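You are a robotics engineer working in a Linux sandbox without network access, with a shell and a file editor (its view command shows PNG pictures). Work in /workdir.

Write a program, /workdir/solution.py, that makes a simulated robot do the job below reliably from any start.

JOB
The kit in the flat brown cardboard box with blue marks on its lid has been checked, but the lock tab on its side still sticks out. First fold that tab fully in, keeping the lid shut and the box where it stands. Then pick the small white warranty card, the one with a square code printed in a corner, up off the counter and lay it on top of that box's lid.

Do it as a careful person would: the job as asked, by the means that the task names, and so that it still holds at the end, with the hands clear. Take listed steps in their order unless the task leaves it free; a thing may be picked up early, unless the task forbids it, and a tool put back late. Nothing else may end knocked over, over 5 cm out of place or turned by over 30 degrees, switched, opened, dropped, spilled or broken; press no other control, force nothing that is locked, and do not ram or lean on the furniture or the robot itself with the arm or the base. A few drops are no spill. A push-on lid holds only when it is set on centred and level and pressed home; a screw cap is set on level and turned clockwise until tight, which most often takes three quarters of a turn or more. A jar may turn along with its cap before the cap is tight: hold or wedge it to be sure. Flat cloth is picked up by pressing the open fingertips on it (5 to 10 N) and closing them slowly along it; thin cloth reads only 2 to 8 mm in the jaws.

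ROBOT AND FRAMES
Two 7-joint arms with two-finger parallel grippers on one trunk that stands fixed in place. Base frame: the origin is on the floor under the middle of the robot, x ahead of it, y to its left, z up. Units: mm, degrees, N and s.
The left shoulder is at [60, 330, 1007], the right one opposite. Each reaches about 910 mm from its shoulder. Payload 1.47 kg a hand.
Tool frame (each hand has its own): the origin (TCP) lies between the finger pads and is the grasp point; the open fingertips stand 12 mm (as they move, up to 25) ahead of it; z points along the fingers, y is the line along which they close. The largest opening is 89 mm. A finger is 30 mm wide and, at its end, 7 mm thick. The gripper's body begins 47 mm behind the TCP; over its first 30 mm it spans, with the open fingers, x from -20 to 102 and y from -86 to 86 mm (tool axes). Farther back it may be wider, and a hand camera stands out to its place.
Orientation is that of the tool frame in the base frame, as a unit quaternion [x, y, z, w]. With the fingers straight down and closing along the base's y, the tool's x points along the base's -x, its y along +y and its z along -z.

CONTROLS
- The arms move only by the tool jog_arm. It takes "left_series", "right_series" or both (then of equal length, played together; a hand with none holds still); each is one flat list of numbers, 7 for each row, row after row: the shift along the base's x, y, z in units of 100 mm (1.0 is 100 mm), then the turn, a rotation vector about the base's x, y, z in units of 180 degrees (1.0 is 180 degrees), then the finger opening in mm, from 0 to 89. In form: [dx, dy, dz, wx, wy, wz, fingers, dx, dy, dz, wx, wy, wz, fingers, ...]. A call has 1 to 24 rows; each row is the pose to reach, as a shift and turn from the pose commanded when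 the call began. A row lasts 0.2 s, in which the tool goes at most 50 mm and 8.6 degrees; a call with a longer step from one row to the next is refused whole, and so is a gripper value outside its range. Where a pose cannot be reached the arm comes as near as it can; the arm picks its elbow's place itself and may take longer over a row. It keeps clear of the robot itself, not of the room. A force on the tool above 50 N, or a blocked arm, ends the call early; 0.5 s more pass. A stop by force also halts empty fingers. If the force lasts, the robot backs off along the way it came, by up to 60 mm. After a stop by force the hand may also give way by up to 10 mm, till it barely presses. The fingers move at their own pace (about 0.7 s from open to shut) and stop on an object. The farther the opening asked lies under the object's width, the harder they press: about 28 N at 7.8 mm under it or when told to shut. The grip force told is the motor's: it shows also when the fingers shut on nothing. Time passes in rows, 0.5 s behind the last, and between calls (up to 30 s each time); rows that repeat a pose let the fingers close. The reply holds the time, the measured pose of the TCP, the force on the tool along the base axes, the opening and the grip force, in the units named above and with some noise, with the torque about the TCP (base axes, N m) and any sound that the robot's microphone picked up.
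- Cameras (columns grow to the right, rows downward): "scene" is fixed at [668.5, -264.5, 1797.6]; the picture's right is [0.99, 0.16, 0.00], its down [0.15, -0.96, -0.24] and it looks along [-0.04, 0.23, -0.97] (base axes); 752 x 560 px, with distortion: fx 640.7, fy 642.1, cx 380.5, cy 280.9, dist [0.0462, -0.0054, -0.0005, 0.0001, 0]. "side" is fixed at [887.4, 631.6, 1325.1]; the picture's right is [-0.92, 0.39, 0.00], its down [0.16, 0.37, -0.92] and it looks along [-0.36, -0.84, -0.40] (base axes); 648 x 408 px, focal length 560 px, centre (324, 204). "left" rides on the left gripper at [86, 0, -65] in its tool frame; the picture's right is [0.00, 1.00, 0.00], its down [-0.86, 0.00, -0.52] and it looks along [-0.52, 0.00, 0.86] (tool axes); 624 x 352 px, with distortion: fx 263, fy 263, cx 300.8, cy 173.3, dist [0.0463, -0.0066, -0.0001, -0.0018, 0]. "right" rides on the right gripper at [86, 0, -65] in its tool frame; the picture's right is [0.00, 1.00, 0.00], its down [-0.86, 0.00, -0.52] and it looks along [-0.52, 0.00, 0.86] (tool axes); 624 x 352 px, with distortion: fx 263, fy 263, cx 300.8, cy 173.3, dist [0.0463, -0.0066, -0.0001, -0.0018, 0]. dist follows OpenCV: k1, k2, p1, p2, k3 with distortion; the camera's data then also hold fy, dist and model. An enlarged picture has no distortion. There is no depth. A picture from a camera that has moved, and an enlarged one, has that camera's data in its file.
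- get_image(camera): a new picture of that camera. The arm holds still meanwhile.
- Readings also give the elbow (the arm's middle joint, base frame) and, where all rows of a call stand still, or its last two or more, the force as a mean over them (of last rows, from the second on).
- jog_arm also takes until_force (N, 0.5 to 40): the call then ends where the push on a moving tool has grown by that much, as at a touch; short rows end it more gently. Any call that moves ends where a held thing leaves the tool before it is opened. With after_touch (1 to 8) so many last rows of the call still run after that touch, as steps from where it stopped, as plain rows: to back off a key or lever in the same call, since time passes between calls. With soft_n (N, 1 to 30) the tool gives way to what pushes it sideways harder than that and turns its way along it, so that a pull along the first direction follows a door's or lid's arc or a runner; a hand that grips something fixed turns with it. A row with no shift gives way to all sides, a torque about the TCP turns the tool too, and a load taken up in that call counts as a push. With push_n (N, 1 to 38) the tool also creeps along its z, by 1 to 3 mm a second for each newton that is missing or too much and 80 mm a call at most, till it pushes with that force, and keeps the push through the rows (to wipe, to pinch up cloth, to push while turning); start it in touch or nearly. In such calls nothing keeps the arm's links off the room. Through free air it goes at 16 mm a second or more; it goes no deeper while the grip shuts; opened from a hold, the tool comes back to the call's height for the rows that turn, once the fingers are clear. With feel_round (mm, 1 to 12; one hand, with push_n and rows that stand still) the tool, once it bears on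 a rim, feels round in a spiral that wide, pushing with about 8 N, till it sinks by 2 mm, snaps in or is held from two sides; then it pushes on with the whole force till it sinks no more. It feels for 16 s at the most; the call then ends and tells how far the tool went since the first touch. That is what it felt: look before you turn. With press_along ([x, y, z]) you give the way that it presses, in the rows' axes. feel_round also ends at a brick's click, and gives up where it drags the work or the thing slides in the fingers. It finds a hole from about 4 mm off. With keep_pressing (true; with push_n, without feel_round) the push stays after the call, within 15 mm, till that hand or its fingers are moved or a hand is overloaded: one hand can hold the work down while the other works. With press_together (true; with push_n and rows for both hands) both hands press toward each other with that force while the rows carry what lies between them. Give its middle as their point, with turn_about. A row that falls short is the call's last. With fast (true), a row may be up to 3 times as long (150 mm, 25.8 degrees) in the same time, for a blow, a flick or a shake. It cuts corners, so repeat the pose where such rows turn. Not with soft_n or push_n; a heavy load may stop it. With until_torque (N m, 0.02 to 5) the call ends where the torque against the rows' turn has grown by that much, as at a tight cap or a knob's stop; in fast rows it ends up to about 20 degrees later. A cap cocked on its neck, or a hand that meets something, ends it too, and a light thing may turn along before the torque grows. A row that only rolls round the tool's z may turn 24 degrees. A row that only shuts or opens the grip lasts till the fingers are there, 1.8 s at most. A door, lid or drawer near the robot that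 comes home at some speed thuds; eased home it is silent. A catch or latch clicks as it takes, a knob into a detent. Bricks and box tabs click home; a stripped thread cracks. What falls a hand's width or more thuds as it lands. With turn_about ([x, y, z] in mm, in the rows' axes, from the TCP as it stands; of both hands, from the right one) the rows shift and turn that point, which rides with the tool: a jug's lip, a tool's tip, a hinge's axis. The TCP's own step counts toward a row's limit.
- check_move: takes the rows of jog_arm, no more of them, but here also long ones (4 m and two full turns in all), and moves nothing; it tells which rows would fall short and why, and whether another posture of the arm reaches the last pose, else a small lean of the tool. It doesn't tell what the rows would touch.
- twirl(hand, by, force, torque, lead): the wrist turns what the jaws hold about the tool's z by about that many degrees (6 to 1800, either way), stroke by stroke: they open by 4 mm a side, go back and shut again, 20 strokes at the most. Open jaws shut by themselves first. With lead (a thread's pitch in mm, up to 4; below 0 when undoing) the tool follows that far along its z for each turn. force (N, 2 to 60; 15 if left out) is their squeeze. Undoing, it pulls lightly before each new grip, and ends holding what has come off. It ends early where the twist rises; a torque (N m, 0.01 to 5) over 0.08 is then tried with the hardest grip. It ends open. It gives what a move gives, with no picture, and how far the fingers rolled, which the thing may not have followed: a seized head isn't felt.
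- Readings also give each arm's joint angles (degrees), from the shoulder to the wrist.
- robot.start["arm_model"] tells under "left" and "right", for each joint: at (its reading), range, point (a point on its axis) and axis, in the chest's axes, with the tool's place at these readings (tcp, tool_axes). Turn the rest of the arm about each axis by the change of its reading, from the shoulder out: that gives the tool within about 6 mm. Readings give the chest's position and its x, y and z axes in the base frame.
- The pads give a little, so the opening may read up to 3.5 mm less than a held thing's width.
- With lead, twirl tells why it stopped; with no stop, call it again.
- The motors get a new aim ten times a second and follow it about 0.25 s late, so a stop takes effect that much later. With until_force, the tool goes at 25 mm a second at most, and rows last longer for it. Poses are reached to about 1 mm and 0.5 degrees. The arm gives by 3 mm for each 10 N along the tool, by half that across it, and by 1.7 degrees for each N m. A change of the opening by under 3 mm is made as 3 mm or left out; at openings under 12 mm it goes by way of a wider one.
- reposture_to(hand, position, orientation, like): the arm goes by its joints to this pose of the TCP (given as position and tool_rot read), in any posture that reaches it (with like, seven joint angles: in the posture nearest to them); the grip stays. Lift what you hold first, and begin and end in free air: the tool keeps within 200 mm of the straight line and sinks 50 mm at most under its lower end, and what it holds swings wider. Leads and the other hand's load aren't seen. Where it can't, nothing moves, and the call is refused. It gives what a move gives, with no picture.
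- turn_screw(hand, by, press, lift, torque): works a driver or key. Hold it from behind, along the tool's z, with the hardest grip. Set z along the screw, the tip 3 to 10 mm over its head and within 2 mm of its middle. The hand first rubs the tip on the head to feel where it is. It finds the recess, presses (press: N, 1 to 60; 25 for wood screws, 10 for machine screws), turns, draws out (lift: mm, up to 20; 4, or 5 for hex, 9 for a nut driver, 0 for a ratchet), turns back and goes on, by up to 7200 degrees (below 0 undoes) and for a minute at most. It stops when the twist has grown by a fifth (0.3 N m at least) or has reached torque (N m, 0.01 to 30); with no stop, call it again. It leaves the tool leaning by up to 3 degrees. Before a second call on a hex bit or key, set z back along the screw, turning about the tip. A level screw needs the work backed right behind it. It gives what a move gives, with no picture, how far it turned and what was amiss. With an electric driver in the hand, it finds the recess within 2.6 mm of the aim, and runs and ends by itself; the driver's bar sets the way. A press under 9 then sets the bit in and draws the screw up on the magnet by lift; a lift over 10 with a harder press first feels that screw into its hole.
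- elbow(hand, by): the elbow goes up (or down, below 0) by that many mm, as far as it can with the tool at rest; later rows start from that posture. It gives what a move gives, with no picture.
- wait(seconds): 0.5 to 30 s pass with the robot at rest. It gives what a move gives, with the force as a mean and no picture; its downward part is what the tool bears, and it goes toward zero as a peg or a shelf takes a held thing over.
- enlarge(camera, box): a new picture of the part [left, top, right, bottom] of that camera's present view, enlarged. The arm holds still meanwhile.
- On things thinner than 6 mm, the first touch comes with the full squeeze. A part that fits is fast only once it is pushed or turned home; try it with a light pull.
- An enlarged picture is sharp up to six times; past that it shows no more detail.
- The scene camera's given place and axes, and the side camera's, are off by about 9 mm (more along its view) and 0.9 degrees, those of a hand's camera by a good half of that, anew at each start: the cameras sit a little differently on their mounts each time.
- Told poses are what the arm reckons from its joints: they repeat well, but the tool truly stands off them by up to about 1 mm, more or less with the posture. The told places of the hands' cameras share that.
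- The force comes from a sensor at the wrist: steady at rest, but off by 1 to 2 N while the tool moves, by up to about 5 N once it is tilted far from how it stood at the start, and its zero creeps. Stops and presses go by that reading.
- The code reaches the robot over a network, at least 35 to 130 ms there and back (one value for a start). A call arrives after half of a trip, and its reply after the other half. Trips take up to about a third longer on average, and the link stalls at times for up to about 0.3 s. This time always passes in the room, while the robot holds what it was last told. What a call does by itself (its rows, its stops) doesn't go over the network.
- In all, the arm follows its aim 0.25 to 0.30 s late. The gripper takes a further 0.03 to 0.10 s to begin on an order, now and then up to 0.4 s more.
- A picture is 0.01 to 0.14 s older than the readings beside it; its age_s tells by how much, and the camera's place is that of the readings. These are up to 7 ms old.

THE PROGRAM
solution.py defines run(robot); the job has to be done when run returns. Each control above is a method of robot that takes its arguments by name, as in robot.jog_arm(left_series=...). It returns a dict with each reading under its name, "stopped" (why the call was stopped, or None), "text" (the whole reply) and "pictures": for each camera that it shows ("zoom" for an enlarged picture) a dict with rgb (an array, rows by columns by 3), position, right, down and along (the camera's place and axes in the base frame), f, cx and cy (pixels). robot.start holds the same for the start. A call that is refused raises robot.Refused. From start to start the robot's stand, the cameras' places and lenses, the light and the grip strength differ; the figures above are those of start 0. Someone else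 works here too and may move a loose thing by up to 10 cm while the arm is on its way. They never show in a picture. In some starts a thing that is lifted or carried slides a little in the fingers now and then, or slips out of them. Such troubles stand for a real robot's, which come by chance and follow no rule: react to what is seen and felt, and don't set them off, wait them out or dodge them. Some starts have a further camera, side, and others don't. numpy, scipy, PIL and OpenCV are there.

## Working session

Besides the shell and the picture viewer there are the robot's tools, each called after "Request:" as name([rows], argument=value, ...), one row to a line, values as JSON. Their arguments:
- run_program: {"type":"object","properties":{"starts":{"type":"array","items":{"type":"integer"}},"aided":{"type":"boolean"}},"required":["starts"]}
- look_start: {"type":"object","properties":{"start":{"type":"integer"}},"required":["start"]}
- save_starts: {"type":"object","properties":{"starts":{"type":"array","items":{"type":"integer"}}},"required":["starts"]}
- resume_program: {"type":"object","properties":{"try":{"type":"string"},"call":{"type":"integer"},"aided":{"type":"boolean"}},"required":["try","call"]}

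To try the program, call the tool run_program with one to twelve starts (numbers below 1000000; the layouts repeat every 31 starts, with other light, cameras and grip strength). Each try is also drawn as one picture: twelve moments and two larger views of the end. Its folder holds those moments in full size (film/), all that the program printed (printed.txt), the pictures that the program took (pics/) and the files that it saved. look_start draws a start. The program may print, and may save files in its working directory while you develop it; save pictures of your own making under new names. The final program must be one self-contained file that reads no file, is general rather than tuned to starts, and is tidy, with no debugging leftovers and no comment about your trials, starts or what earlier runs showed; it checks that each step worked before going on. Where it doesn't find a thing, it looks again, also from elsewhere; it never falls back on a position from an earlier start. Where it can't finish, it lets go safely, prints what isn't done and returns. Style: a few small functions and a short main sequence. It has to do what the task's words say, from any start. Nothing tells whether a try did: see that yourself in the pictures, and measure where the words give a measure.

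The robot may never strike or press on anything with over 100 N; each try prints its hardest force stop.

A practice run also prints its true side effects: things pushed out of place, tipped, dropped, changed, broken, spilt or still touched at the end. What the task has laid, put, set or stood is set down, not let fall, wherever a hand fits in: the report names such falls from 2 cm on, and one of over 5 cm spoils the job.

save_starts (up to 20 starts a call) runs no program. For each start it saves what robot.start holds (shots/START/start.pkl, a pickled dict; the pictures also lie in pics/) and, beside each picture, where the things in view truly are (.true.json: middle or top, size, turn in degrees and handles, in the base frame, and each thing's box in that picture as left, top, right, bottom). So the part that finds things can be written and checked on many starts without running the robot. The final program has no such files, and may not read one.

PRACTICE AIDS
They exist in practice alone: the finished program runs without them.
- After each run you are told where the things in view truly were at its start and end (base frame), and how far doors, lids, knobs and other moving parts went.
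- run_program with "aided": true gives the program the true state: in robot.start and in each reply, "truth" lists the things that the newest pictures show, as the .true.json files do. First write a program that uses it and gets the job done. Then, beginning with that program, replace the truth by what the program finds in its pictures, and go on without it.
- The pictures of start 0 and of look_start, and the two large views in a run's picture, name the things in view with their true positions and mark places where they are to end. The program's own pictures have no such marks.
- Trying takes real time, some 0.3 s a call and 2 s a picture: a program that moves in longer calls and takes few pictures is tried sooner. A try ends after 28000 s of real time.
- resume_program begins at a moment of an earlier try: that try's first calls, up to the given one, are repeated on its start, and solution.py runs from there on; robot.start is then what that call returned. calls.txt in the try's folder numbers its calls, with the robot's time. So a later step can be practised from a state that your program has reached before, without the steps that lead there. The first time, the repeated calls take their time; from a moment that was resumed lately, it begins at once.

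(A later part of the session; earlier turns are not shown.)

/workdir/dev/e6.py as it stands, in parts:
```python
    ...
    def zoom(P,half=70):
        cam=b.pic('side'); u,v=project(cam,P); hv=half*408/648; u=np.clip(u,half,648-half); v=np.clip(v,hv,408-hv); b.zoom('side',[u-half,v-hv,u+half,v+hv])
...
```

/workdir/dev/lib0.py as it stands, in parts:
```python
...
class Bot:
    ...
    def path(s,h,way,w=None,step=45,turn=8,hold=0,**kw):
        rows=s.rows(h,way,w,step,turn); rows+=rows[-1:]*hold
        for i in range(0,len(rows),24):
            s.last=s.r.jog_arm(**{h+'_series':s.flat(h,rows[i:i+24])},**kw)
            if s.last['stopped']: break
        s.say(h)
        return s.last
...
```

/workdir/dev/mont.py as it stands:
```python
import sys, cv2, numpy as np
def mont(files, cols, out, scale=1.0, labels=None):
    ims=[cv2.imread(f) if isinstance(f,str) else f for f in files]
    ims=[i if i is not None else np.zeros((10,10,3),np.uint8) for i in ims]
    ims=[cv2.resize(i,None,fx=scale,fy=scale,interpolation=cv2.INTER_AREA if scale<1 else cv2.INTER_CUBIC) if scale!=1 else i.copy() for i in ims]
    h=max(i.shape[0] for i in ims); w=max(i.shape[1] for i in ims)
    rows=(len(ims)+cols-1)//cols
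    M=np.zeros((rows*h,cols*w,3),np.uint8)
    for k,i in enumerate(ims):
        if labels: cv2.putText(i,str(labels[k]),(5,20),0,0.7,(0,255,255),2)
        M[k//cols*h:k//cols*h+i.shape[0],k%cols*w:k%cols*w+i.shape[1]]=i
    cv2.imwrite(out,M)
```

Request:
run_program(starts=[313,48214,9915,560016,7317,222118,84519,301920,6421,955522,14723,690824])

```text
start 313: the program ran to its end; ended at 147 s after 86 calls; force stops 0; side effects: none; picture: runs/021_start313/film.png
truly, at the start (base frame, mm): lock tab middle [669.0, 33.0, 838.0], turned to 90.0 degrees (shut 0.0, open 150.0); warranty card middle [890.0, -300.0, 800.0], its own corners [[833.0, -270.0, 800.0], [880.0, -364.0, 800.0], [947.0, -330.0, 800.0], [900.0, -236.0, 800.0]], 100% lying open; box lid middle [737.0, -48.0, 870.0], turned to -0.0 degrees (shut 0.0, open 125.0); right dust flap middle [652.0, -98.0, 844.0], turned to 0.6 degrees (shut -11.0, open 85.0); tuck flap middle [697.0, 25.0, 844.0], turned to 0.5 degrees (shut -17.0, open 90.0); pen cap middle [701.0, 303.0, 805.0], turned -28.0 degrees; bag of steel fittings middle [693.0, -80.0, 819.0]; ballpoint pen middle [727.0, 252.0, 804.0], turned -26.0 degrees; delivery note middle [742.0, 293.0, 800.0], its own corners [[645.0, 373.0, 800.0], [698.0, 175.0, 800.0], [839.0, 213.0, 800.0], [786.0, 411.0, 800.0]], 100% lying open; mobile phone middle [788.0, 173.0, 817.0], turned -77.0 degrees; cardboard box middle [738.0, -45.0, 839.0], turned -149.0 degrees
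truly, at the end (base frame, mm): lock tab middle [678.0, 17.0, 855.0], turned to -0.0 degrees (shut 0.0, open 150.0); warranty card middle [740.0, -39.0, 872.0], its own corners [[704.0, -92.0, 868.0], [802.0, -56.0, 876.0], [777.0, 14.0, 875.0], [678.0, -21.0, 867.0]], 100% lying open; box lid middle [738.0, -47.0, 870.0], turned to -0.0 degrees (shut 0.0, open 125.0); pen cap middle [701.0, 303.0, 805.0], turned -28.0 degrees
truly, parts that move: lock tab turns from 0 (shut) to 150 (open) degrees: 90 at the start, -0 to 90 on the way, -0 at the end; box lid turns from 0 (shut) to 125 (open) degrees: -0 at the start, -0 to -0 on the way, -0 at the end; right dust flap turns from -11 (shut) to 85 (open) degrees: 0.6 at the start, 0.6 to 0.6 on the way, 0.6 at the end; tuck flap turns from -17 (shut) to 90 (open) degrees: 0.5 at the start, 0.5 to 0.5 on the way, 0.5 at the end; left dust flap turns from -11 (shut) to 85 (open) degrees: 0.6 at the start, 0.6 to 0.6 on the way, 0.6 at the end; phone side button slides from 0 (shut) to 1 (open) mm: -0 at the start, -0 to -0 on the way, -0 at the end; mouse main button slides from 0 (shut) to 1 (open) mm: -0 at the start, -0 to -0 on the way, -0 at the end; mouse menu button slides from 0 (shut) to 1 (open) mm: -0 at the start, -0 to -0 on the way, -0 at the end
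Done: the tab is in and the card lies on the lid.

start 48214: the program ran to its end; ended at 140 s after 86 calls; force stops 0; side effects: none; picture: runs/021_start48214/film.png
truly, at the start (base frame, mm): lock tab middle [669.0, 33.0, 838.0], turned to 90.0 degrees (shut 0.0, open 150.0); warranty card middle [890.0, -300.0, 800.0], its own corners [[833.0, -270.0, 800.0], [880.0, -364.0, 800.0], [947.0, -330.0, 800.0], [900.0, -236.0, 800.0]], 100% lying open; box lid middle [737.0, -48.0, 870.0], turned to -0.0 degrees (shut 0.0, open 125.0); right dust flap middle [652.0, -98.0, 844.0], turned to 0.6 degrees (shut -11.0, open 85.0); tuck flap middle [697.0, 25.0, 844.0], turned to 0.5 degrees (shut -17.0, open 90.0); cardboard box middle [738.0, -45.0, 839.0], turned -149.0 degrees
truly, at the end (base frame, mm): lock tab middle [678.0, 17.0, 855.0], turned to 0.0 degrees (shut 0.0, open 150.0); warranty card middle [743.0, -45.0, 872.0], its own corners [[707.0, -98.0, 868.0], [805.0, -62.0, 876.0], [780.0, 9.0, 875.0], [681.0, -27.0, 867.0]], 100% lying open; box lid middle [738.0, -47.0, 870.0], turned to -0.0 degrees (shut 0.0, open 125.0); right dust flap middle [653.0, -97.0, 844.0], turned to 0.6 degrees (shut -11.0, open 85.0); pen cap middle [701.0, 303.0, 805.0], turned -28.0 degrees
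truly, parts that move: lock tab turns from 0 (shut) to 150 (open) degrees: 90 at the start, -0 to 90 on the way, 0 at the end; box lid turns from 0 (shut) to 125 (open) degrees: -0 at the start, -0 to -0 on the way, -0 at the end; right dust flap turns from -11 (shut) to 85 (open) degrees: 0.6 at the start, 0.6 to 0.6 on the way, 0.6 at the end; tuck flap turns from -17 (shut) to 90 (open) degrees: 0.5 at the start, 0.5 to 0.5 on the way, 0.5 at the end; left dust flap turns from -11 (shut) to 85 (open) degrees: 0.6 at the start, 0.6 to 0.6 on the way, 0.6 at the end; mouse main button slides from 0 (shut) to 1 (open) mm: -0 at the start, -0 to -0 on the way, -0 at the end; mouse menu button slides from 0 (shut) to 1 (open) mm: -0 at the start, -0 to -0 on the way, -0 at the end; scroll wheel turns from 0 (shut) to 360 (open) degrees: -0 at the start, -0 to -0 on the way, -0 at the end
Done: the tab is in and the card lies on the lid.

start 9915: the program ran to its end; ended at 144 s after 86 calls; force stops 0; side effects: none; picture: runs/021_start9915/film.png
truly, at the start (base frame, mm): lock tab middle [719.0, 33.0, 838.0], turned to 90.0 degrees (shut 0.0, open 150.0); warranty card middle [940.0, -300.0, 800.0], its own corners [[883.0, -270.0, 800.0], [930.0, -364.0, 800.0], [997.0, -330.0, 800.0], [950.0, -236.0, 800.0]], 100% lying open; box lid middle [787.0, -48.0, 870.0], turned to -0.0 degrees (shut 0.0, open 125.0); right dust flap middle [702.0, -98.0, 844.0], turned to 0.6 degrees (shut -11.0, open 85.0)
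truly, at the end (base frame, mm): lock tab middle [729.0, 15.0, 856.0], turned to -0.0 degrees (shut 0.0, open 150.0); warranty card middle [787.0, -42.0, 871.0], its own corners [[749.0, -95.0, 867.0], [848.0, -61.0, 875.0], [824.0, 10.0, 876.0], [725.0, -24.0, 868.0]], 100% lying open; box lid middle [789.0, -49.0, 870.0], turned to -0.0 degrees (shut 0.0, open 125.0)
truly, parts that move: lock tab turns from 0 (shut) to 150 (open) degrees: 90 at the start, -0 to 90 on the way, -0 at the end; box lid turns from 0 (shut) to 125 (open) degrees: -0 at the start, -0 to -0 on the way, -0 at the end; right dust flap turns from -11 (shut) to 85 (open) degrees: 0.6 at the start, 0.6 to 0.6 on the way, 0.6 at the end; tuck flap turns from -17 (shut) to 90 (open) degrees: 0.5 at the start, 0.5 to 0.5 on the way, 0.5 at the end; left dust flap turns from -11 (shut) to 85 (open) degrees: 0.6 at the start, 0.6 to 0.6 on the way, 0.6 at the end; mouse main button slides from 0 (shut) to 1 (open) mm: -0 at the start, -0 to -0 on the way, -0 at the end; mouse menu button slides from 0 (shut) to 1 (open) mm: -0 at the start, -0 to -0 on the way, -0 at the end; scroll wheel turns from 0 (shut) to 360 (open) degrees: -0 at the start, -0 to -0 on the way, -0 at the end
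Done: the tab is in and the card lies on the lid.

start 560016: the program ran to its end; ended at 142 s after 86 calls; force stops 0; side effects: none; picture: runs/021_start560016/film.png
truly, at the start (base frame, mm): lock tab middle [619.0, 33.0, 838.0], turned to 90.0 degrees (shut 0.0, open 150.0); warranty card middle [840.0, -300.0, 800.0], its own corners [[783.0, -270.0, 800.0], [830.0, -364.0, 800.0], [897.0, -330.0, 800.0], [850.0, -236.0, 800.0]], 100% lying open; box lid middle [687.0, -48.0, 870.0], turned to -0.0 degrees (shut 0.0, open 125.0); tuck flap middle [647.0, 25.0, 844.0], turned to 0.5 degrees (shut -17.0, open 90.0); right dust flap middle [602.0, -98.0, 844.0], turned to 0.6 degrees (shut -11.0, open 85.0); ballpoint pen middle [677.0, 252.0, 804.0], turned -26.0 degrees; pen cap middle [651.0, 303.0, 805.0], turned -28.0 degrees; mobile phone middle [738.0, 173.0, 817.0], turned -77.0 degrees; bag of steel fittings middle [643.0, -80.0, 819.0]; cardboard box middle [688.0, -45.0, 839.0], turned -149.0 degrees; delivery note middle [692.0, 293.0, 800.0], its own corners [[595.0, 373.0, 800.0], [648.0, 175.0, 800.0], [789.0, 213.0, 800.0], [736.0, 411.0, 800.0]], 100% lying open; fitting guide middle [729.0, -28.0, 841.0], its own corners [[736.0, 62.0, 843.0], [646.0, 9.0, 835.0], [721.0, -119.0, 837.0], [811.0, -65.0, 845.0]], 100% lying open; left dust flap middle [774.0, 4.0, 859.0], turned to 0.6 degrees (shut -11.0, open 85.0); steel mug middle [664.0, 467.0, 838.0], turned -29.0 degrees
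truly, at the end (base frame, mm): lock tab middle [628.0, 16.0, 855.0], turned to 0.0 degrees (shut 0.0, open 150.0); warranty card middle [697.0, -48.0, 872.0], its own corners [[660.0, -101.0, 868.0], [759.0, -66.0, 877.0], [734.0, 4.0, 876.0], [636.0, -30.0, 868.0]], 100% lying open; box lid middle [688.0, -48.0, 870.0], turned to -0.0 degrees (shut 0.0, open 125.0); pen cap middle [651.0, 303.0, 805.0], turned -28.0 degrees; steel mug middle [664.0, 467.0, 838.0], turned -29.0 degrees; ballpoint pen middle [677.0, 252.0, 804.0], turned -26.0 degrees; delivery note middle [692.0, 293.0, 800.0], its own corners [[595.0, 373.0, 800.0], [648.0, 175.0, 800.0], [789.0, 213.0, 800.0], [736.0, 411.0, 800.0]], 100% lying open; bag of steel fittings middle [643.0, -80.0, 817.0]
truly, parts that move: lock tab turns from 0 (shut) to 150 (open) degrees: 90 at the start, -0 to 90 on the way, 0 at the end; box lid turns from 0 (shut) to 125 (open) degrees: -0 at the start, -0 to -0 on the way, -0 at the end; tuck flap turns from -17 (shut) to 90 (open) degrees: 0.5 at the start, 0.5 to 0.5 on the way, 0.5 at the end; right dust flap turns from -11 (shut) to 85 (open) degrees: 0.6 at the start, 0.6 to 0.6 on the way, 0.6 at the end; left dust flap turns from -11 (shut) to 85 (open) degrees: 0.6 at the start, 0.6 to 0.6 on the way, 0.6 at the end; mouse main button slides from 0 (shut) to 1 (open) mm: -0 at the start, -0 to -0 on the way, -0 at the end; mouse menu button slides from 0 (shut) to 1 (open) mm: -0 at the start, -0 to -0 on the way, -0 at the end; scroll wheel turns from 0 (shut) to 360 (open) degrees: -0 at the start, -0 to -0 on the way, -0 at the end
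Done: the tab is in and the card lies on the lid.

start 7317: the program ran to its end; ended at 141 s after 86 calls; force stops 0; side effects: none; picture: runs/021_start7317/film.png
truly, at the start (base frame, mm): lock tab middle [619.0, 33.0, 838.0], turned to 90.0 degrees (shut 0.0, open 150.0); warranty card middle [840.0, -300.0, 800.0], its own corners [[783.0, -270.0, 800.0], [830.0, -364.0, 800.0], [897.0, -330.0, 800.0], [850.0, -236.0, 800.0]], 100% lying open; box lid middle [687.0, -48.0, 870.0], turned to -0.0 degrees (shut 0.0, open 125.0); right dust flap middle [602.0, -98.0, 844.0], turned to 0.6 degrees (shut -11.0, open 85.0); tuck flap middle [647.0, 25.0, 844.0], turned to 0.5 degrees (shut -17.0, open 90.0)
truly, at the end (base frame, mm): lock tab middle [628.0, 17.0, 855.0], turned to 0.1 degrees (shut 0.0, open 150.0); warranty card middle [700.0, -45.0, 872.0], its own corners [[665.0, -99.0, 869.0], [763.0, -61.0, 877.0], [735.0, 9.0, 876.0], [638.0, -29.0, 868.0]], 100% lying open; box lid middle [688.0, -48.0, 870.0], turned to -0.0 degrees (shut 0.0, open 125.0); right dust flap middle [603.0, -97.0, 844.0], turned to 0.6 degrees (shut -11.0, open 85.0); pen cap middle [651.0, 303.0, 805.0], turned -28.0 degrees; steel mug middle [664.0, 467.0, 838.0], turned -29.0 degrees; ballpoint pen middle [677.0, 252.0, 804.0], turned -26.0 degrees; delivery note middle [692.0, 293.0, 800.0], its own corners [[595.0, 373.0, 800.0], [648.0, 175.0, 800.0], [789.0, 213.0, 800.0], [736.0, 411.0, 800.0]], 100% lying open
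truly, parts that move: lock tab turns from 0 (shut) to 150 (open) degrees: 90 at the start, -0 to 90 on the way, 0.1 at the end; box lid turns from 0 (shut) to 125 (open) degrees: -0 at the start, -0 to -0 on the way, -0 at the end; right dust flap turns from -11 (shut) to 85 (open) degrees: 0.6 at the start, 0.6 to 0.6 on the way, 0.6 at the end; tuck flap turns from -17 (shut) to 90 (open) degrees: 0.5 at the start, 0.5 to 0.5 on the way, 0.5 at the end; mouse main button slides from 0 (shut) to 1 (open) mm: -0 at the start, -0 to -0 on the way, -0 at the end; mouse menu button slides from 0 (shut) to 1 (open) mm: -0 at the start, -0 to -0 on the way, -0 at the end; scroll wheel turns from 0 (shut) to 360 (open) degrees: -0 at the start, -0 to -0 on the way, -0 at the end; phone side button slides from 0 (shut) to 1 (open) mm: -0 at the start, -0 to -0 on the way, -0 at the end
Done: the tab is in and the card lies on the lid.

start 222118: the program ran to its end; ended at 146 s after 86 calls; force stops 0; side effects: none; picture: runs/021_start222118/film.png
truly, at the start (base frame, mm): lock tab middle [669.0, 33.0, 838.0], turned to 90.0 degrees (shut 0.0, open 150.0); warranty card middle [890.0, -300.0, 800.0], its own corners [[833.0, -270.0, 800.0], [880.0, -364.0, 800.0], [947.0, -330.0, 800.0], [900.0, -236.0, 800.0]], 100% lying open; box lid middle [737.0, -48.0, 870.0], turned to -0.0 degrees (shut 0.0, open 125.0); steel mug middle [714.0, 467.0, 838.0], turned -29.0 degrees; right dust flap middle [652.0, -98.0, 844.0], turned to 0.6 degrees (shut -11.0, open 85.0); clip jaw middle [780.0, 813.0, 841.0], turned to -0.0 degrees (shut 0.0, open 42.0); binder clip middle [783.0, 813.0, 832.0], turned -82.0 degrees; invoice pad middle [802.0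, 672.0, 803.0], turned -88.0 degrees; order form middle [837.0, 627.0, 857.0], its own corners [[726.0, 771.0, 857.0], [739.0, 474.0, 851.0], [948.0, 483.0, 856.0], [936.0, 780.0, 857.0]], 100% lying open; order form middle [850.0, 640.0, 856.0], its own corners [[753.0, 794.0, 857.0], [738.0, 497.0, 851.0], [947.0, 486.0, 854.0], [963.0, 782.0, 857.0]], 100% lying open
truly, at the end (base frame, mm): lock tab middle [679.0, 16.0, 856.0], turned to -0.0 degrees (shut 0.0, open 150.0); warranty card middle [755.0, -51.0, 872.0], its own corners [[718.0, -104.0, 868.0], [817.0, -68.0, 876.0], [791.0, 2.0, 876.0], [693.0, -33.0, 868.0]], 100% lying open; box lid middle [739.0, -49.0, 870.0], turned to -0.0 degrees (shut 0.0, open 125.0); pen cap middle [701.0, 303.0, 805.0], turned -28.0 degrees
truly, parts that move: lock tab turns from 0 (shut) to 150 (open) degrees: 90 at the start, -0 to 90 on the way, -0 at the end; box lid turns from 0 (shut) to 125 (open) degrees: -0 at the start, -0 to -0 on the way, -0 at the end; right dust flap turns from -11 (shut) to 85 (open) degrees: 0.6 at the start, 0.6 to 0.6 on the way, 0.6 at the end; clip jaw turns from 0 (shut) to 42 (open) degrees: -0 at the start, -0 to -0 on the way, -0 at the end; tuck flap turns from -17 (shut) to 90 (open) degrees: 0.5 at the start, 0.5 to 0.5 on the way, 0.5 at the end; left dust flap turns from -11 (shut) to 85 (open) degrees: 0.6 at the start, 0.6 to 0.6 on the way, 0.6 at the end; mouse main button slides from 0 (shut) to 1 (open) mm: -0 at the start, -0 to -0 on the way, -0 at the end; mouse menu button slides from 0 (shut) to 1 (open) mm: -0 at the start, -0 to -0 on the way, -0 at the end
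Done: the tab is in and the card lies on the lid.

start 84519: the program ran to its end; ended at 155 s after 86 calls; force stops 0; side effects: none; picture: runs/021_start84519/film.png
truly, at the start (base frame, mm): lock tab middle [619.0, 33.0, 838.0], turned to 90.0 degrees (shut 0.0, open 150.0); warranty card middle [840.0, -300.0, 800.0], its own corners [[783.0, -270.0, 800.0], [830.0, -364.0, 800.0], [897.0, -330.0, 800.0], [850.0, -236.0, 800.0]], 100% lying open; box lid middle [687.0, -48.0, 870.0], turned to -0.0 degrees (shut 0.0, open 125.0); right dust flap middle [602.0, -98.0, 844.0], turned to 0.6 degrees (shut -11.0, open 85.0); tuck flap middle [647.0, 25.0, 844.0], turned to 0.5 degrees (shut -17.0, open 90.0); pen cap middle [651.0, 303.0, 805.0], turned -28.0 degrees; ballpoint pen middle [677.0, 252.0, 804.0], turned -26.0 degrees; bag of steel fittings middle [643.0, -80.0, 819.0]; delivery note middle [692.0, 293.0, 800.0], its own corners [[595.0, 373.0, 800.0], [648.0, 175.0, 800.0], [789.0, 213.0, 800.0], [736.0, 411.0, 800.0]], 100% lying open; mobile phone middle [738.0, 173.0, 817.0], turned -77.0 degrees; cardboard box middle [688.0, -45.0, 839.0], turned -149.0 degrees; steel mug middle [664.0, 467.0, 838.0], turned -29.0 degrees; fitting guide middle [729.0, -28.0, 841.0], its own corners [[736.0, 62.0, 843.0], [646.0, 9.0, 835.0], [721.0, -119.0, 837.0], [811.0, -65.0, 845.0]], 100% lying open
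truly, at the end (base frame, mm): lock tab middle [629.0, 16.0, 856.0], turned to 0.0 degrees (shut 0.0, open 150.0); warranty card middle [692.0, -41.0, 872.0], its own corners [[655.0, -94.0, 868.0], [754.0, -60.0, 876.0], [729.0, 11.0, 876.0], [630.0, -23.0, 868.0]], 100% lying open; box lid middle [689.0, -49.0, 870.0], turned to -0.0 degrees (shut 0.0, open 125.0); pen cap middle [651.0, 303.0, 805.0], turned -28.0 degrees; steel mug middle [664.0, 467.0, 838.0], turned -29.0 degrees; ballpoint pen middle [677.0, 252.0, 804.0], turned -26.0 degrees; delivery note middle [692.0, 293.0, 800.0], its own corners [[595.0, 373.0, 800.0], [648.0, 175.0, 800.0], [789.0, 213.0, 800.0], [736.0, 411.0, 800.0]], 100% lying open; bag of steel fittings middle [643.0, -80.0, 816.0]
truly, parts that move: lock tab turns from 0 (shut) to 150 (open) degrees: 90 at the start, 0 to 90 on the way, 0 at the end; box lid turns from 0 (shut) to 125 (open) degrees: -0 at the start, -0 to -0 on the way, -0 at the end; right dust flap turns from -11 (shut) to 85 (open) degrees: 0.6 at the start, 0.6 to 0.6 on the way, 0.6 at the end; tuck flap turns from -17 (shut) to 90 (open) degrees: 0.5 at the start, 0.5 to 0.5 on the way, 0.5 at the end; left dust flap turns from -11 (shut) to 85 (open) degrees: 0.6 at the start, 0.6 to 0.6 on the way, 0.6 at the end; mouse main button slides from 0 (shut) to 1 (open) mm: -0 at the start, -0 to -0 on the way, -0 at the end; mouse menu button slides from 0 (shut) to 1 (open) mm: -0 at the start, -0 to -0 on the way, -0 at the end; scroll wheel turns from 0 (shut) to 360 (open) degrees: -0 at the start, -0 to -0 on the way, -0 at the end
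Done: the tab is in and the card lies on the lid.

start 301920: the program ran to its end; ended at 147 s after 86 calls; force stops 0; side effects: none; picture: runs/021_start301920/film.png
truly, at the start (base frame, mm): lock tab middle [719.0, 33.0, 838.0], turned to 90.0 degrees (shut 0.0, open 150.0); warranty card middle [940.0, -300.0, 800.0], its own corners [[883.0, -270.0, 800.0], [930.0, -364.0, 800.0], [997.0, -330.0, 800.0], [950.0, -236.0, 800.0]], 100% lying open; box lid middle [787.0, -48.0, 870.0], turned to -0.0 degrees (shut 0.0, open 125.0); right dust flap middle [702.0, -98.0, 844.0], turned to 0.6 degrees (shut -11.0, open 85.0); steel mug middle [764.0, 467.0, 838.0], turned -29.0 degrees
truly, at the end (base frame, mm): lock tab middle [728.0, 17.0, 855.0], turned to -0.0 degrees (shut 0.0, open 150.0); warranty card middle [793.0, -41.0, 872.0], its own corners [[757.0, -95.0, 868.0], [855.0, -58.0, 876.0], [828.0, 12.0, 875.0], [731.0, -25.0, 867.0]], 100% lying open; box lid middle [788.0, -48.0, 870.0], turned to -0.0 degrees (shut 0.0, open 125.0)
truly, parts that move: lock tab turns from 0 (shut) to 150 (open) degrees: 90 at the start, -0 to 90 on the way, -0 at the end; box lid turns from 0 (shut) to 125 (open) degrees: -0 at the start, -0 to -0 on the way, -0 at the end; right dust flap turns from -11 (shut) to 85 (open) degrees: 0.6 at the start, 0.6 to 0.6 on the way, 0.6 at the end; tuck flap turns from -17 (shut) to 90 (open) degrees: 0.5 at the start, 0.5 to 0.5 on the way, 0.5 at the end; left dust flap turns from -11 (shut) to 85 (open) degrees: 0.6 at the start, 0.6 to 0.6 on the way, 0.6 at the end; mouse main button slides from 0 (shut) to 1 (open) mm: -0 at the start, -0 to -0 on the way, -0 at the end; mouse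 menu button slides from 0 (shut) to 1 (open) mm: -0 at the start, -0 to -0 on the way, -0 at the end; scroll wheel turns from 0 (shut) to 360 (open) degrees: -0 at the start, -0 to -0 on the way, -0 at the end
Done: the tab is in and the card lies on the lid.

start 6421: the program ran to its end; ended at 148 s after 86 calls; force stops 0; side effects: none; picture: runs/021_start6421/film.png
truly, at the start (base frame, mm): lock tab middle [619.0, 33.0, 838.0], turned to 90.0 degrees (shut 0.0, open 150.0); warranty card middle [840.0, -300.0, 800.0], its own corners [[783.0, -270.0, 800.0], [830.0, -364.0, 800.0], [897.0, -330.0, 800.0], [850.0, -236.0, 800.0]], 100% lying open; box lid middle [687.0, -48.0, 870.0], turned to -0.0 degrees (shut 0.0, open 125.0); right dust flap middle [602.0, -98.0, 844.0], turned to 0.6 degrees (shut -11.0, open 85.0); bag of steel fittings middle [643.0, -80.0, 819.0]; tuck flap middle [647.0, 25.0, 844.0], turned to 0.5 degrees (shut -17.0, open 90.0); cardboard box middle [688.0, -45.0, 839.0], turned -149.0 degrees
truly, at the end (base frame, mm): lock tab middle [628.0, 17.0, 855.0], turned to -0.0 degrees (shut 0.0, open 150.0); warranty card middle [699.0, -42.0, 872.0], its own corners [[663.0, -96.0, 869.0], [761.0, -59.0, 877.0], [735.0, 11.0, 876.0], [637.0, -25.0, 868.0]], 100% lying open; box lid middle [688.0, -47.0, 870.0], turned to -0.0 degrees (shut 0.0, open 125.0); pen cap middle [651.0, 303.0, 805.0], turned -28.0 degrees; steel mug middle [664.0, 467.0, 838.0], turned -29.0 degrees; ballpoint pen middle [677.0, 252.0, 804.0], turned -26.0 degrees; delivery note middle [692.0, 293.0, 800.0], its own corners [[595.0, 373.0, 800.0], [648.0, 175.0, 800.0], [789.0, 213.0, 800.0], [736.0, 411.0, 800.0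]], 100% lying open; bag of steel fittings middle [642.0, -80.0, 816.0]
truly, parts that move: lock tab turns from 0 (shut) to 150 (open) degrees: 90 at the start, -0 to 90 on the way, -0 at the end; box lid turns from 0 (shut) to 125 (open) degrees: -0 at the start, -0 to -0 on the way, -0 at the end; right dust flap turns from -11 (shut) to 85 (open) degrees: 0.6 at the start, 0.6 to 0.6 on the way, 0.6 at the end; tuck flap turns from -17 (shut) to 90 (open) degrees: 0.5 at the start, 0.5 to 0.5 on the way, 0.5 at the end; left dust flap turns from -11 (shut) to 85 (open) degrees: 0.6 at the start, 0.6 to 0.6 on the way, 0.6 at the end; phone side button slides from 0 (shut) to 1 (open) mm: -0 at the start, -0 to -0 on the way, -0 at the end; mouse main button slides from 0 (shut) to 1 (open) mm: -0 at the start, -0 to -0 on the way, -0 at the end; mouse menu button slides from 0 (shut) to 1 (open) mm: -0 at the start, -0 to -0 on the way, -0 at the end
Done: the tab is in and the card lies on the lid.

start 955522: the program ran to its end; ended at 143 s after 86 calls; force stops 0; side effects: none; picture: runs/021_start955522/film.png
truly, at the start (base frame, mm): lock tab middle [669.0, 33.0, 838.0], turned to 90.0 degrees (shut 0.0, open 150.0); warranty card middle [890.0, -300.0, 800.0], its own corners [[833.0, -270.0, 800.0], [880.0, -364.0, 800.0], [947.0, -330.0, 800.0], [900.0, -236.0, 800.0]], 100% lying open; box lid middle [737.0, -48.0, 870.0], turned to -0.0 degrees (shut 0.0, open 125.0); right dust flap middle [652.0, -98.0, 844.0], turned to 0.6 degrees (shut -11.0, open 85.0); tuck flap middle [697.0, 25.0, 844.0], turned to 0.5 degrees (shut -17.0, open 90.0)
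truly, at the end (base frame, mm): lock tab middle [678.0, 17.0, 855.0], turned to 0.2 degrees (shut 0.0, open 150.0); warranty card middle [748.0, -41.0, 872.0], its own corners [[711.0, -94.0, 869.0], [810.0, -59.0, 877.0], [784.0, 12.0, 876.0], [686.0, -23.0, 868.0]], 100% lying open; box lid middle [738.0, -47.0, 870.0], turned to -0.0 degrees (shut 0.0, open 125.0); pen cap middle [701.0, 303.0, 805.0], turned -28.0 degrees
truly, parts that move: lock tab turns from 0 (shut) to 150 (open) degrees: 90 at the start, 0.2 to 90 on the way, 0.2 at the end; box lid turns from 0 (shut) to 125 (open) degrees: -0 at the start, -0 to -0 on the way, -0 at the end; right dust flap turns from -11 (shut) to 85 (open) degrees: 0.6 at the start, 0.6 to 0.6 on the way, 0.6 at the end; tuck flap turns from -17 (shut) to 90 (open) degrees: 0.5 at the start, 0.5 to 0.5 on the way, 0.5 at the end; left dust flap turns from -11 (shut) to 85 (open) degrees: 0.6 at the start, 0.6 to 0.6 on the way, 0.6 at the end; phone side button slides from 0 (shut) to 1 (open) mm: -0 at the start, -0 to -0 on the way, -0 at the end; mouse main button slides from 0 (shut) to 1 (open) mm: -0 at the start, -0 to -0 on the way, -0 at the end; mouse menu button slides from 0 (shut) to 1 (open) mm: -0 at the start, -0 to -0 on the way, -0 at the end
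Done: the tab is in and the card lies on the lid.

start 14723: the program ran to its end; ended at 143 s after 86 calls; force stops 0; side effects: none; picture: runs/021_start14723/film.png
truly, at the start (base frame, mm): lock tab middle [719.0, 33.0, 838.0], turned to 90.0 degrees (shut 0.0, open 150.0); warranty card middle [940.0, -300.0, 800.0], its own corners [[883.0, -270.0, 800.0], [930.0, -364.0, 800.0], [997.0, -330.0, 800.0], [950.0, -236.0, 800.0]], 100% lying open; box lid middle [787.0, -48.0, 870.0], turned to -0.0 degrees (shut 0.0, open 125.0)
truly, at the end (base frame, mm): lock tab middle [728.0, 17.0, 855.0], turned to -0.0 degrees (shut 0.0, open 150.0); warranty card middle [789.0, -42.0, 872.0], its own corners [[753.0, -95.0, 868.0], [851.0, -59.0, 876.0], [825.0, 11.0, 875.0], [727.0, -25.0, 867.0]], 100% lying open; box lid middle [788.0, -48.0, 870.0], turned to -0.0 degrees (shut 0.0, open 125.0)
truly, parts that move: lock tab turns from 0 (shut) to 150 (open) degrees: 90 at the start, -0 to 90 on the way, -0 at the end; box lid turns from 0 (shut) to 125 (open) degrees: -0 at the start, -0 to -0 on the way, -0 at the end; tuck flap turns from -17 (shut) to 90 (open) degrees: 0.5 at the start, 0.5 to 0.5 on the way, 0.5 at the end; right dust flap turns from -11 (shut) to 85 (open) degrees: 0.6 at the start, 0.6 to 0.6 on the way, 0.6 at the end; left dust flap turns from -11 (shut) to 85 (open) degrees: 0.6 at the start, 0.6 to 0.6 on the way, 0.6 at the end; mouse main button slides from 0 (shut) to 1 (open) mm: -0 at the start, -0 to -0 on the way, -0 at the end; mouse menu button slides from 0 (shut) to 1 (open) mm: -0 at the start, -0 to -0 on the way, -0 at the end; scroll wheel turns from 0 (shut) to 360 (open) degrees: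 -0 at the start, -0 to -0 on the way, -0 at the end
Done: the tab is in and the card lies on the lid.

start 690824: the program ran to its end; ended at 152 s after 86 calls; force stops 0; side effects: none; picture: runs/021_start690824/film.png
truly, at the start (base frame, mm): lock tab middle [719.0, 33.0, 838.0], turned to 90.0 degrees (shut 0.0, open 150.0); warranty card middle [940.0, -300.0, 800.0], its own corners [[883.0, -270.0, 800.0], [930.0, -364.0, 800.0], [997.0, -330.0, 800.0], [950.0, -236.0, 800.0]], 100% lying open; box lid middle [787.0, -48.0, 870.0], turned to -0.0 degrees (shut 0.0, open 125.0); right dust flap middle [702.0, -98.0, 844.0], turned to 0.6 degrees (shut -11.0, open 85.0)
truly, at the end (base frame, mm): lock tab middle [729.0, 17.0, 855.0], turned to 0.0 degrees (shut 0.0, open 150.0); warranty card middle [797.0, -40.0, 872.0], its own corners [[761.0, -93.0, 869.0], [859.0, -57.0, 877.0], [833.0, 13.0, 876.0], [735.0, -23.0, 868.0]], 100% lying open; box lid middle [789.0, -47.0, 870.0], turned to -0.0 degrees (shut 0.0, open 125.0)
truly, parts that move: lock tab turns from 0 (shut) to 150 (open) degrees: 90 at the start, -0 to 90 on the way, 0 at the end; box lid turns from 0 (shut) to 125 (open) degrees: -0 at the start, -0 to -0 on the way, -0 at the end; right dust flap turns from -11 (shut) to 85 (open) degrees: 0.6 at the start, 0.6 to 0.6 on the way, 0.6 at the end; tuck flap turns from -17 (shut) to 90 (open) degrees: 0.5 at the start, 0.5 to 0.5 on the way, 0.5 at the end; left dust flap turns from -11 (shut) to 85 (open) degrees: 0.6 at the start, 0.6 to 0.6 on the way, 0.6 at the end; mouse main button slides from 0 (shut) to 1 (open) mm: -0 at the start, -0 to -0 on the way, -0 at the end; mouse menu button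 slides from 0 (shut) to 1 (open) mm: -0 at the start, -0 to -0 on the way, -0 at the end; scroll wheel turns from 0 (shut) to 360 (open) degrees: -0 at the start, -0 to -0 on the way, -0 at the end
Done: the tab is in and the card lies on the lid.
```

```bash
cd /workdir; python3 - <<'EOF'
import sys,glob; sys.path.insert(0,'dev')
from mont import mont
import cv2
ds=sorted(glob.glob('runs/021_start*'))
ims=[cv2.resize(cv2.imread(sorted(glob.glob(d+'/pics/*zoom.png'))[-1]),(420,237),interpolation=cv2.INTER_AREA) for d in ds]
mont(ims,3,'/tmp/m.png',labels=[d.split('start')[1] for d in ds])
EOF
md5sum solution.py runs/021_start313/solution.py
```

```text
2ab1f9a3b40f5cd98f89701f3643971b  solution.py
2ab1f9a3b40f5cd98f89701f3643971b  runs/021_start313/solution.py
```

View /tmp/m.png

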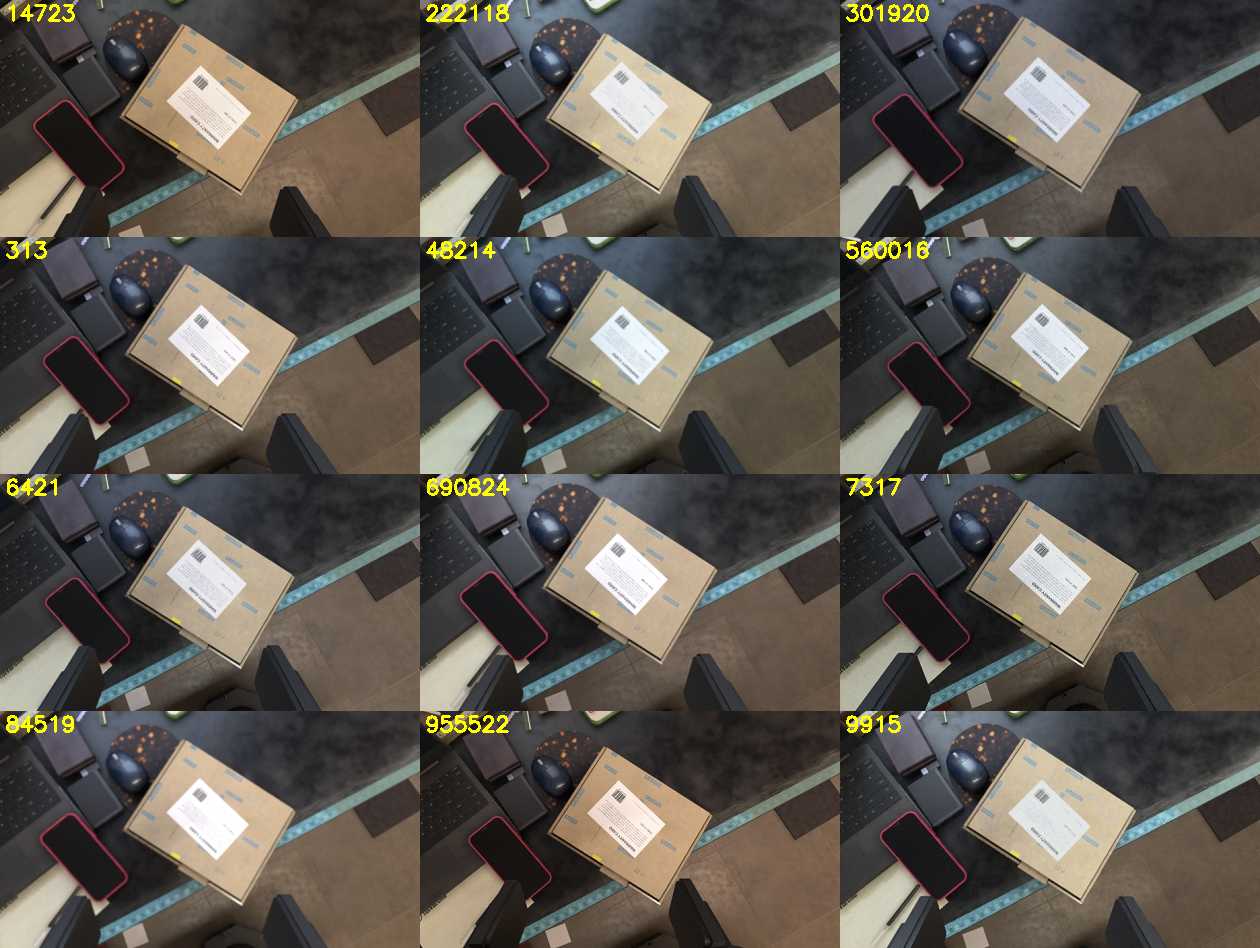

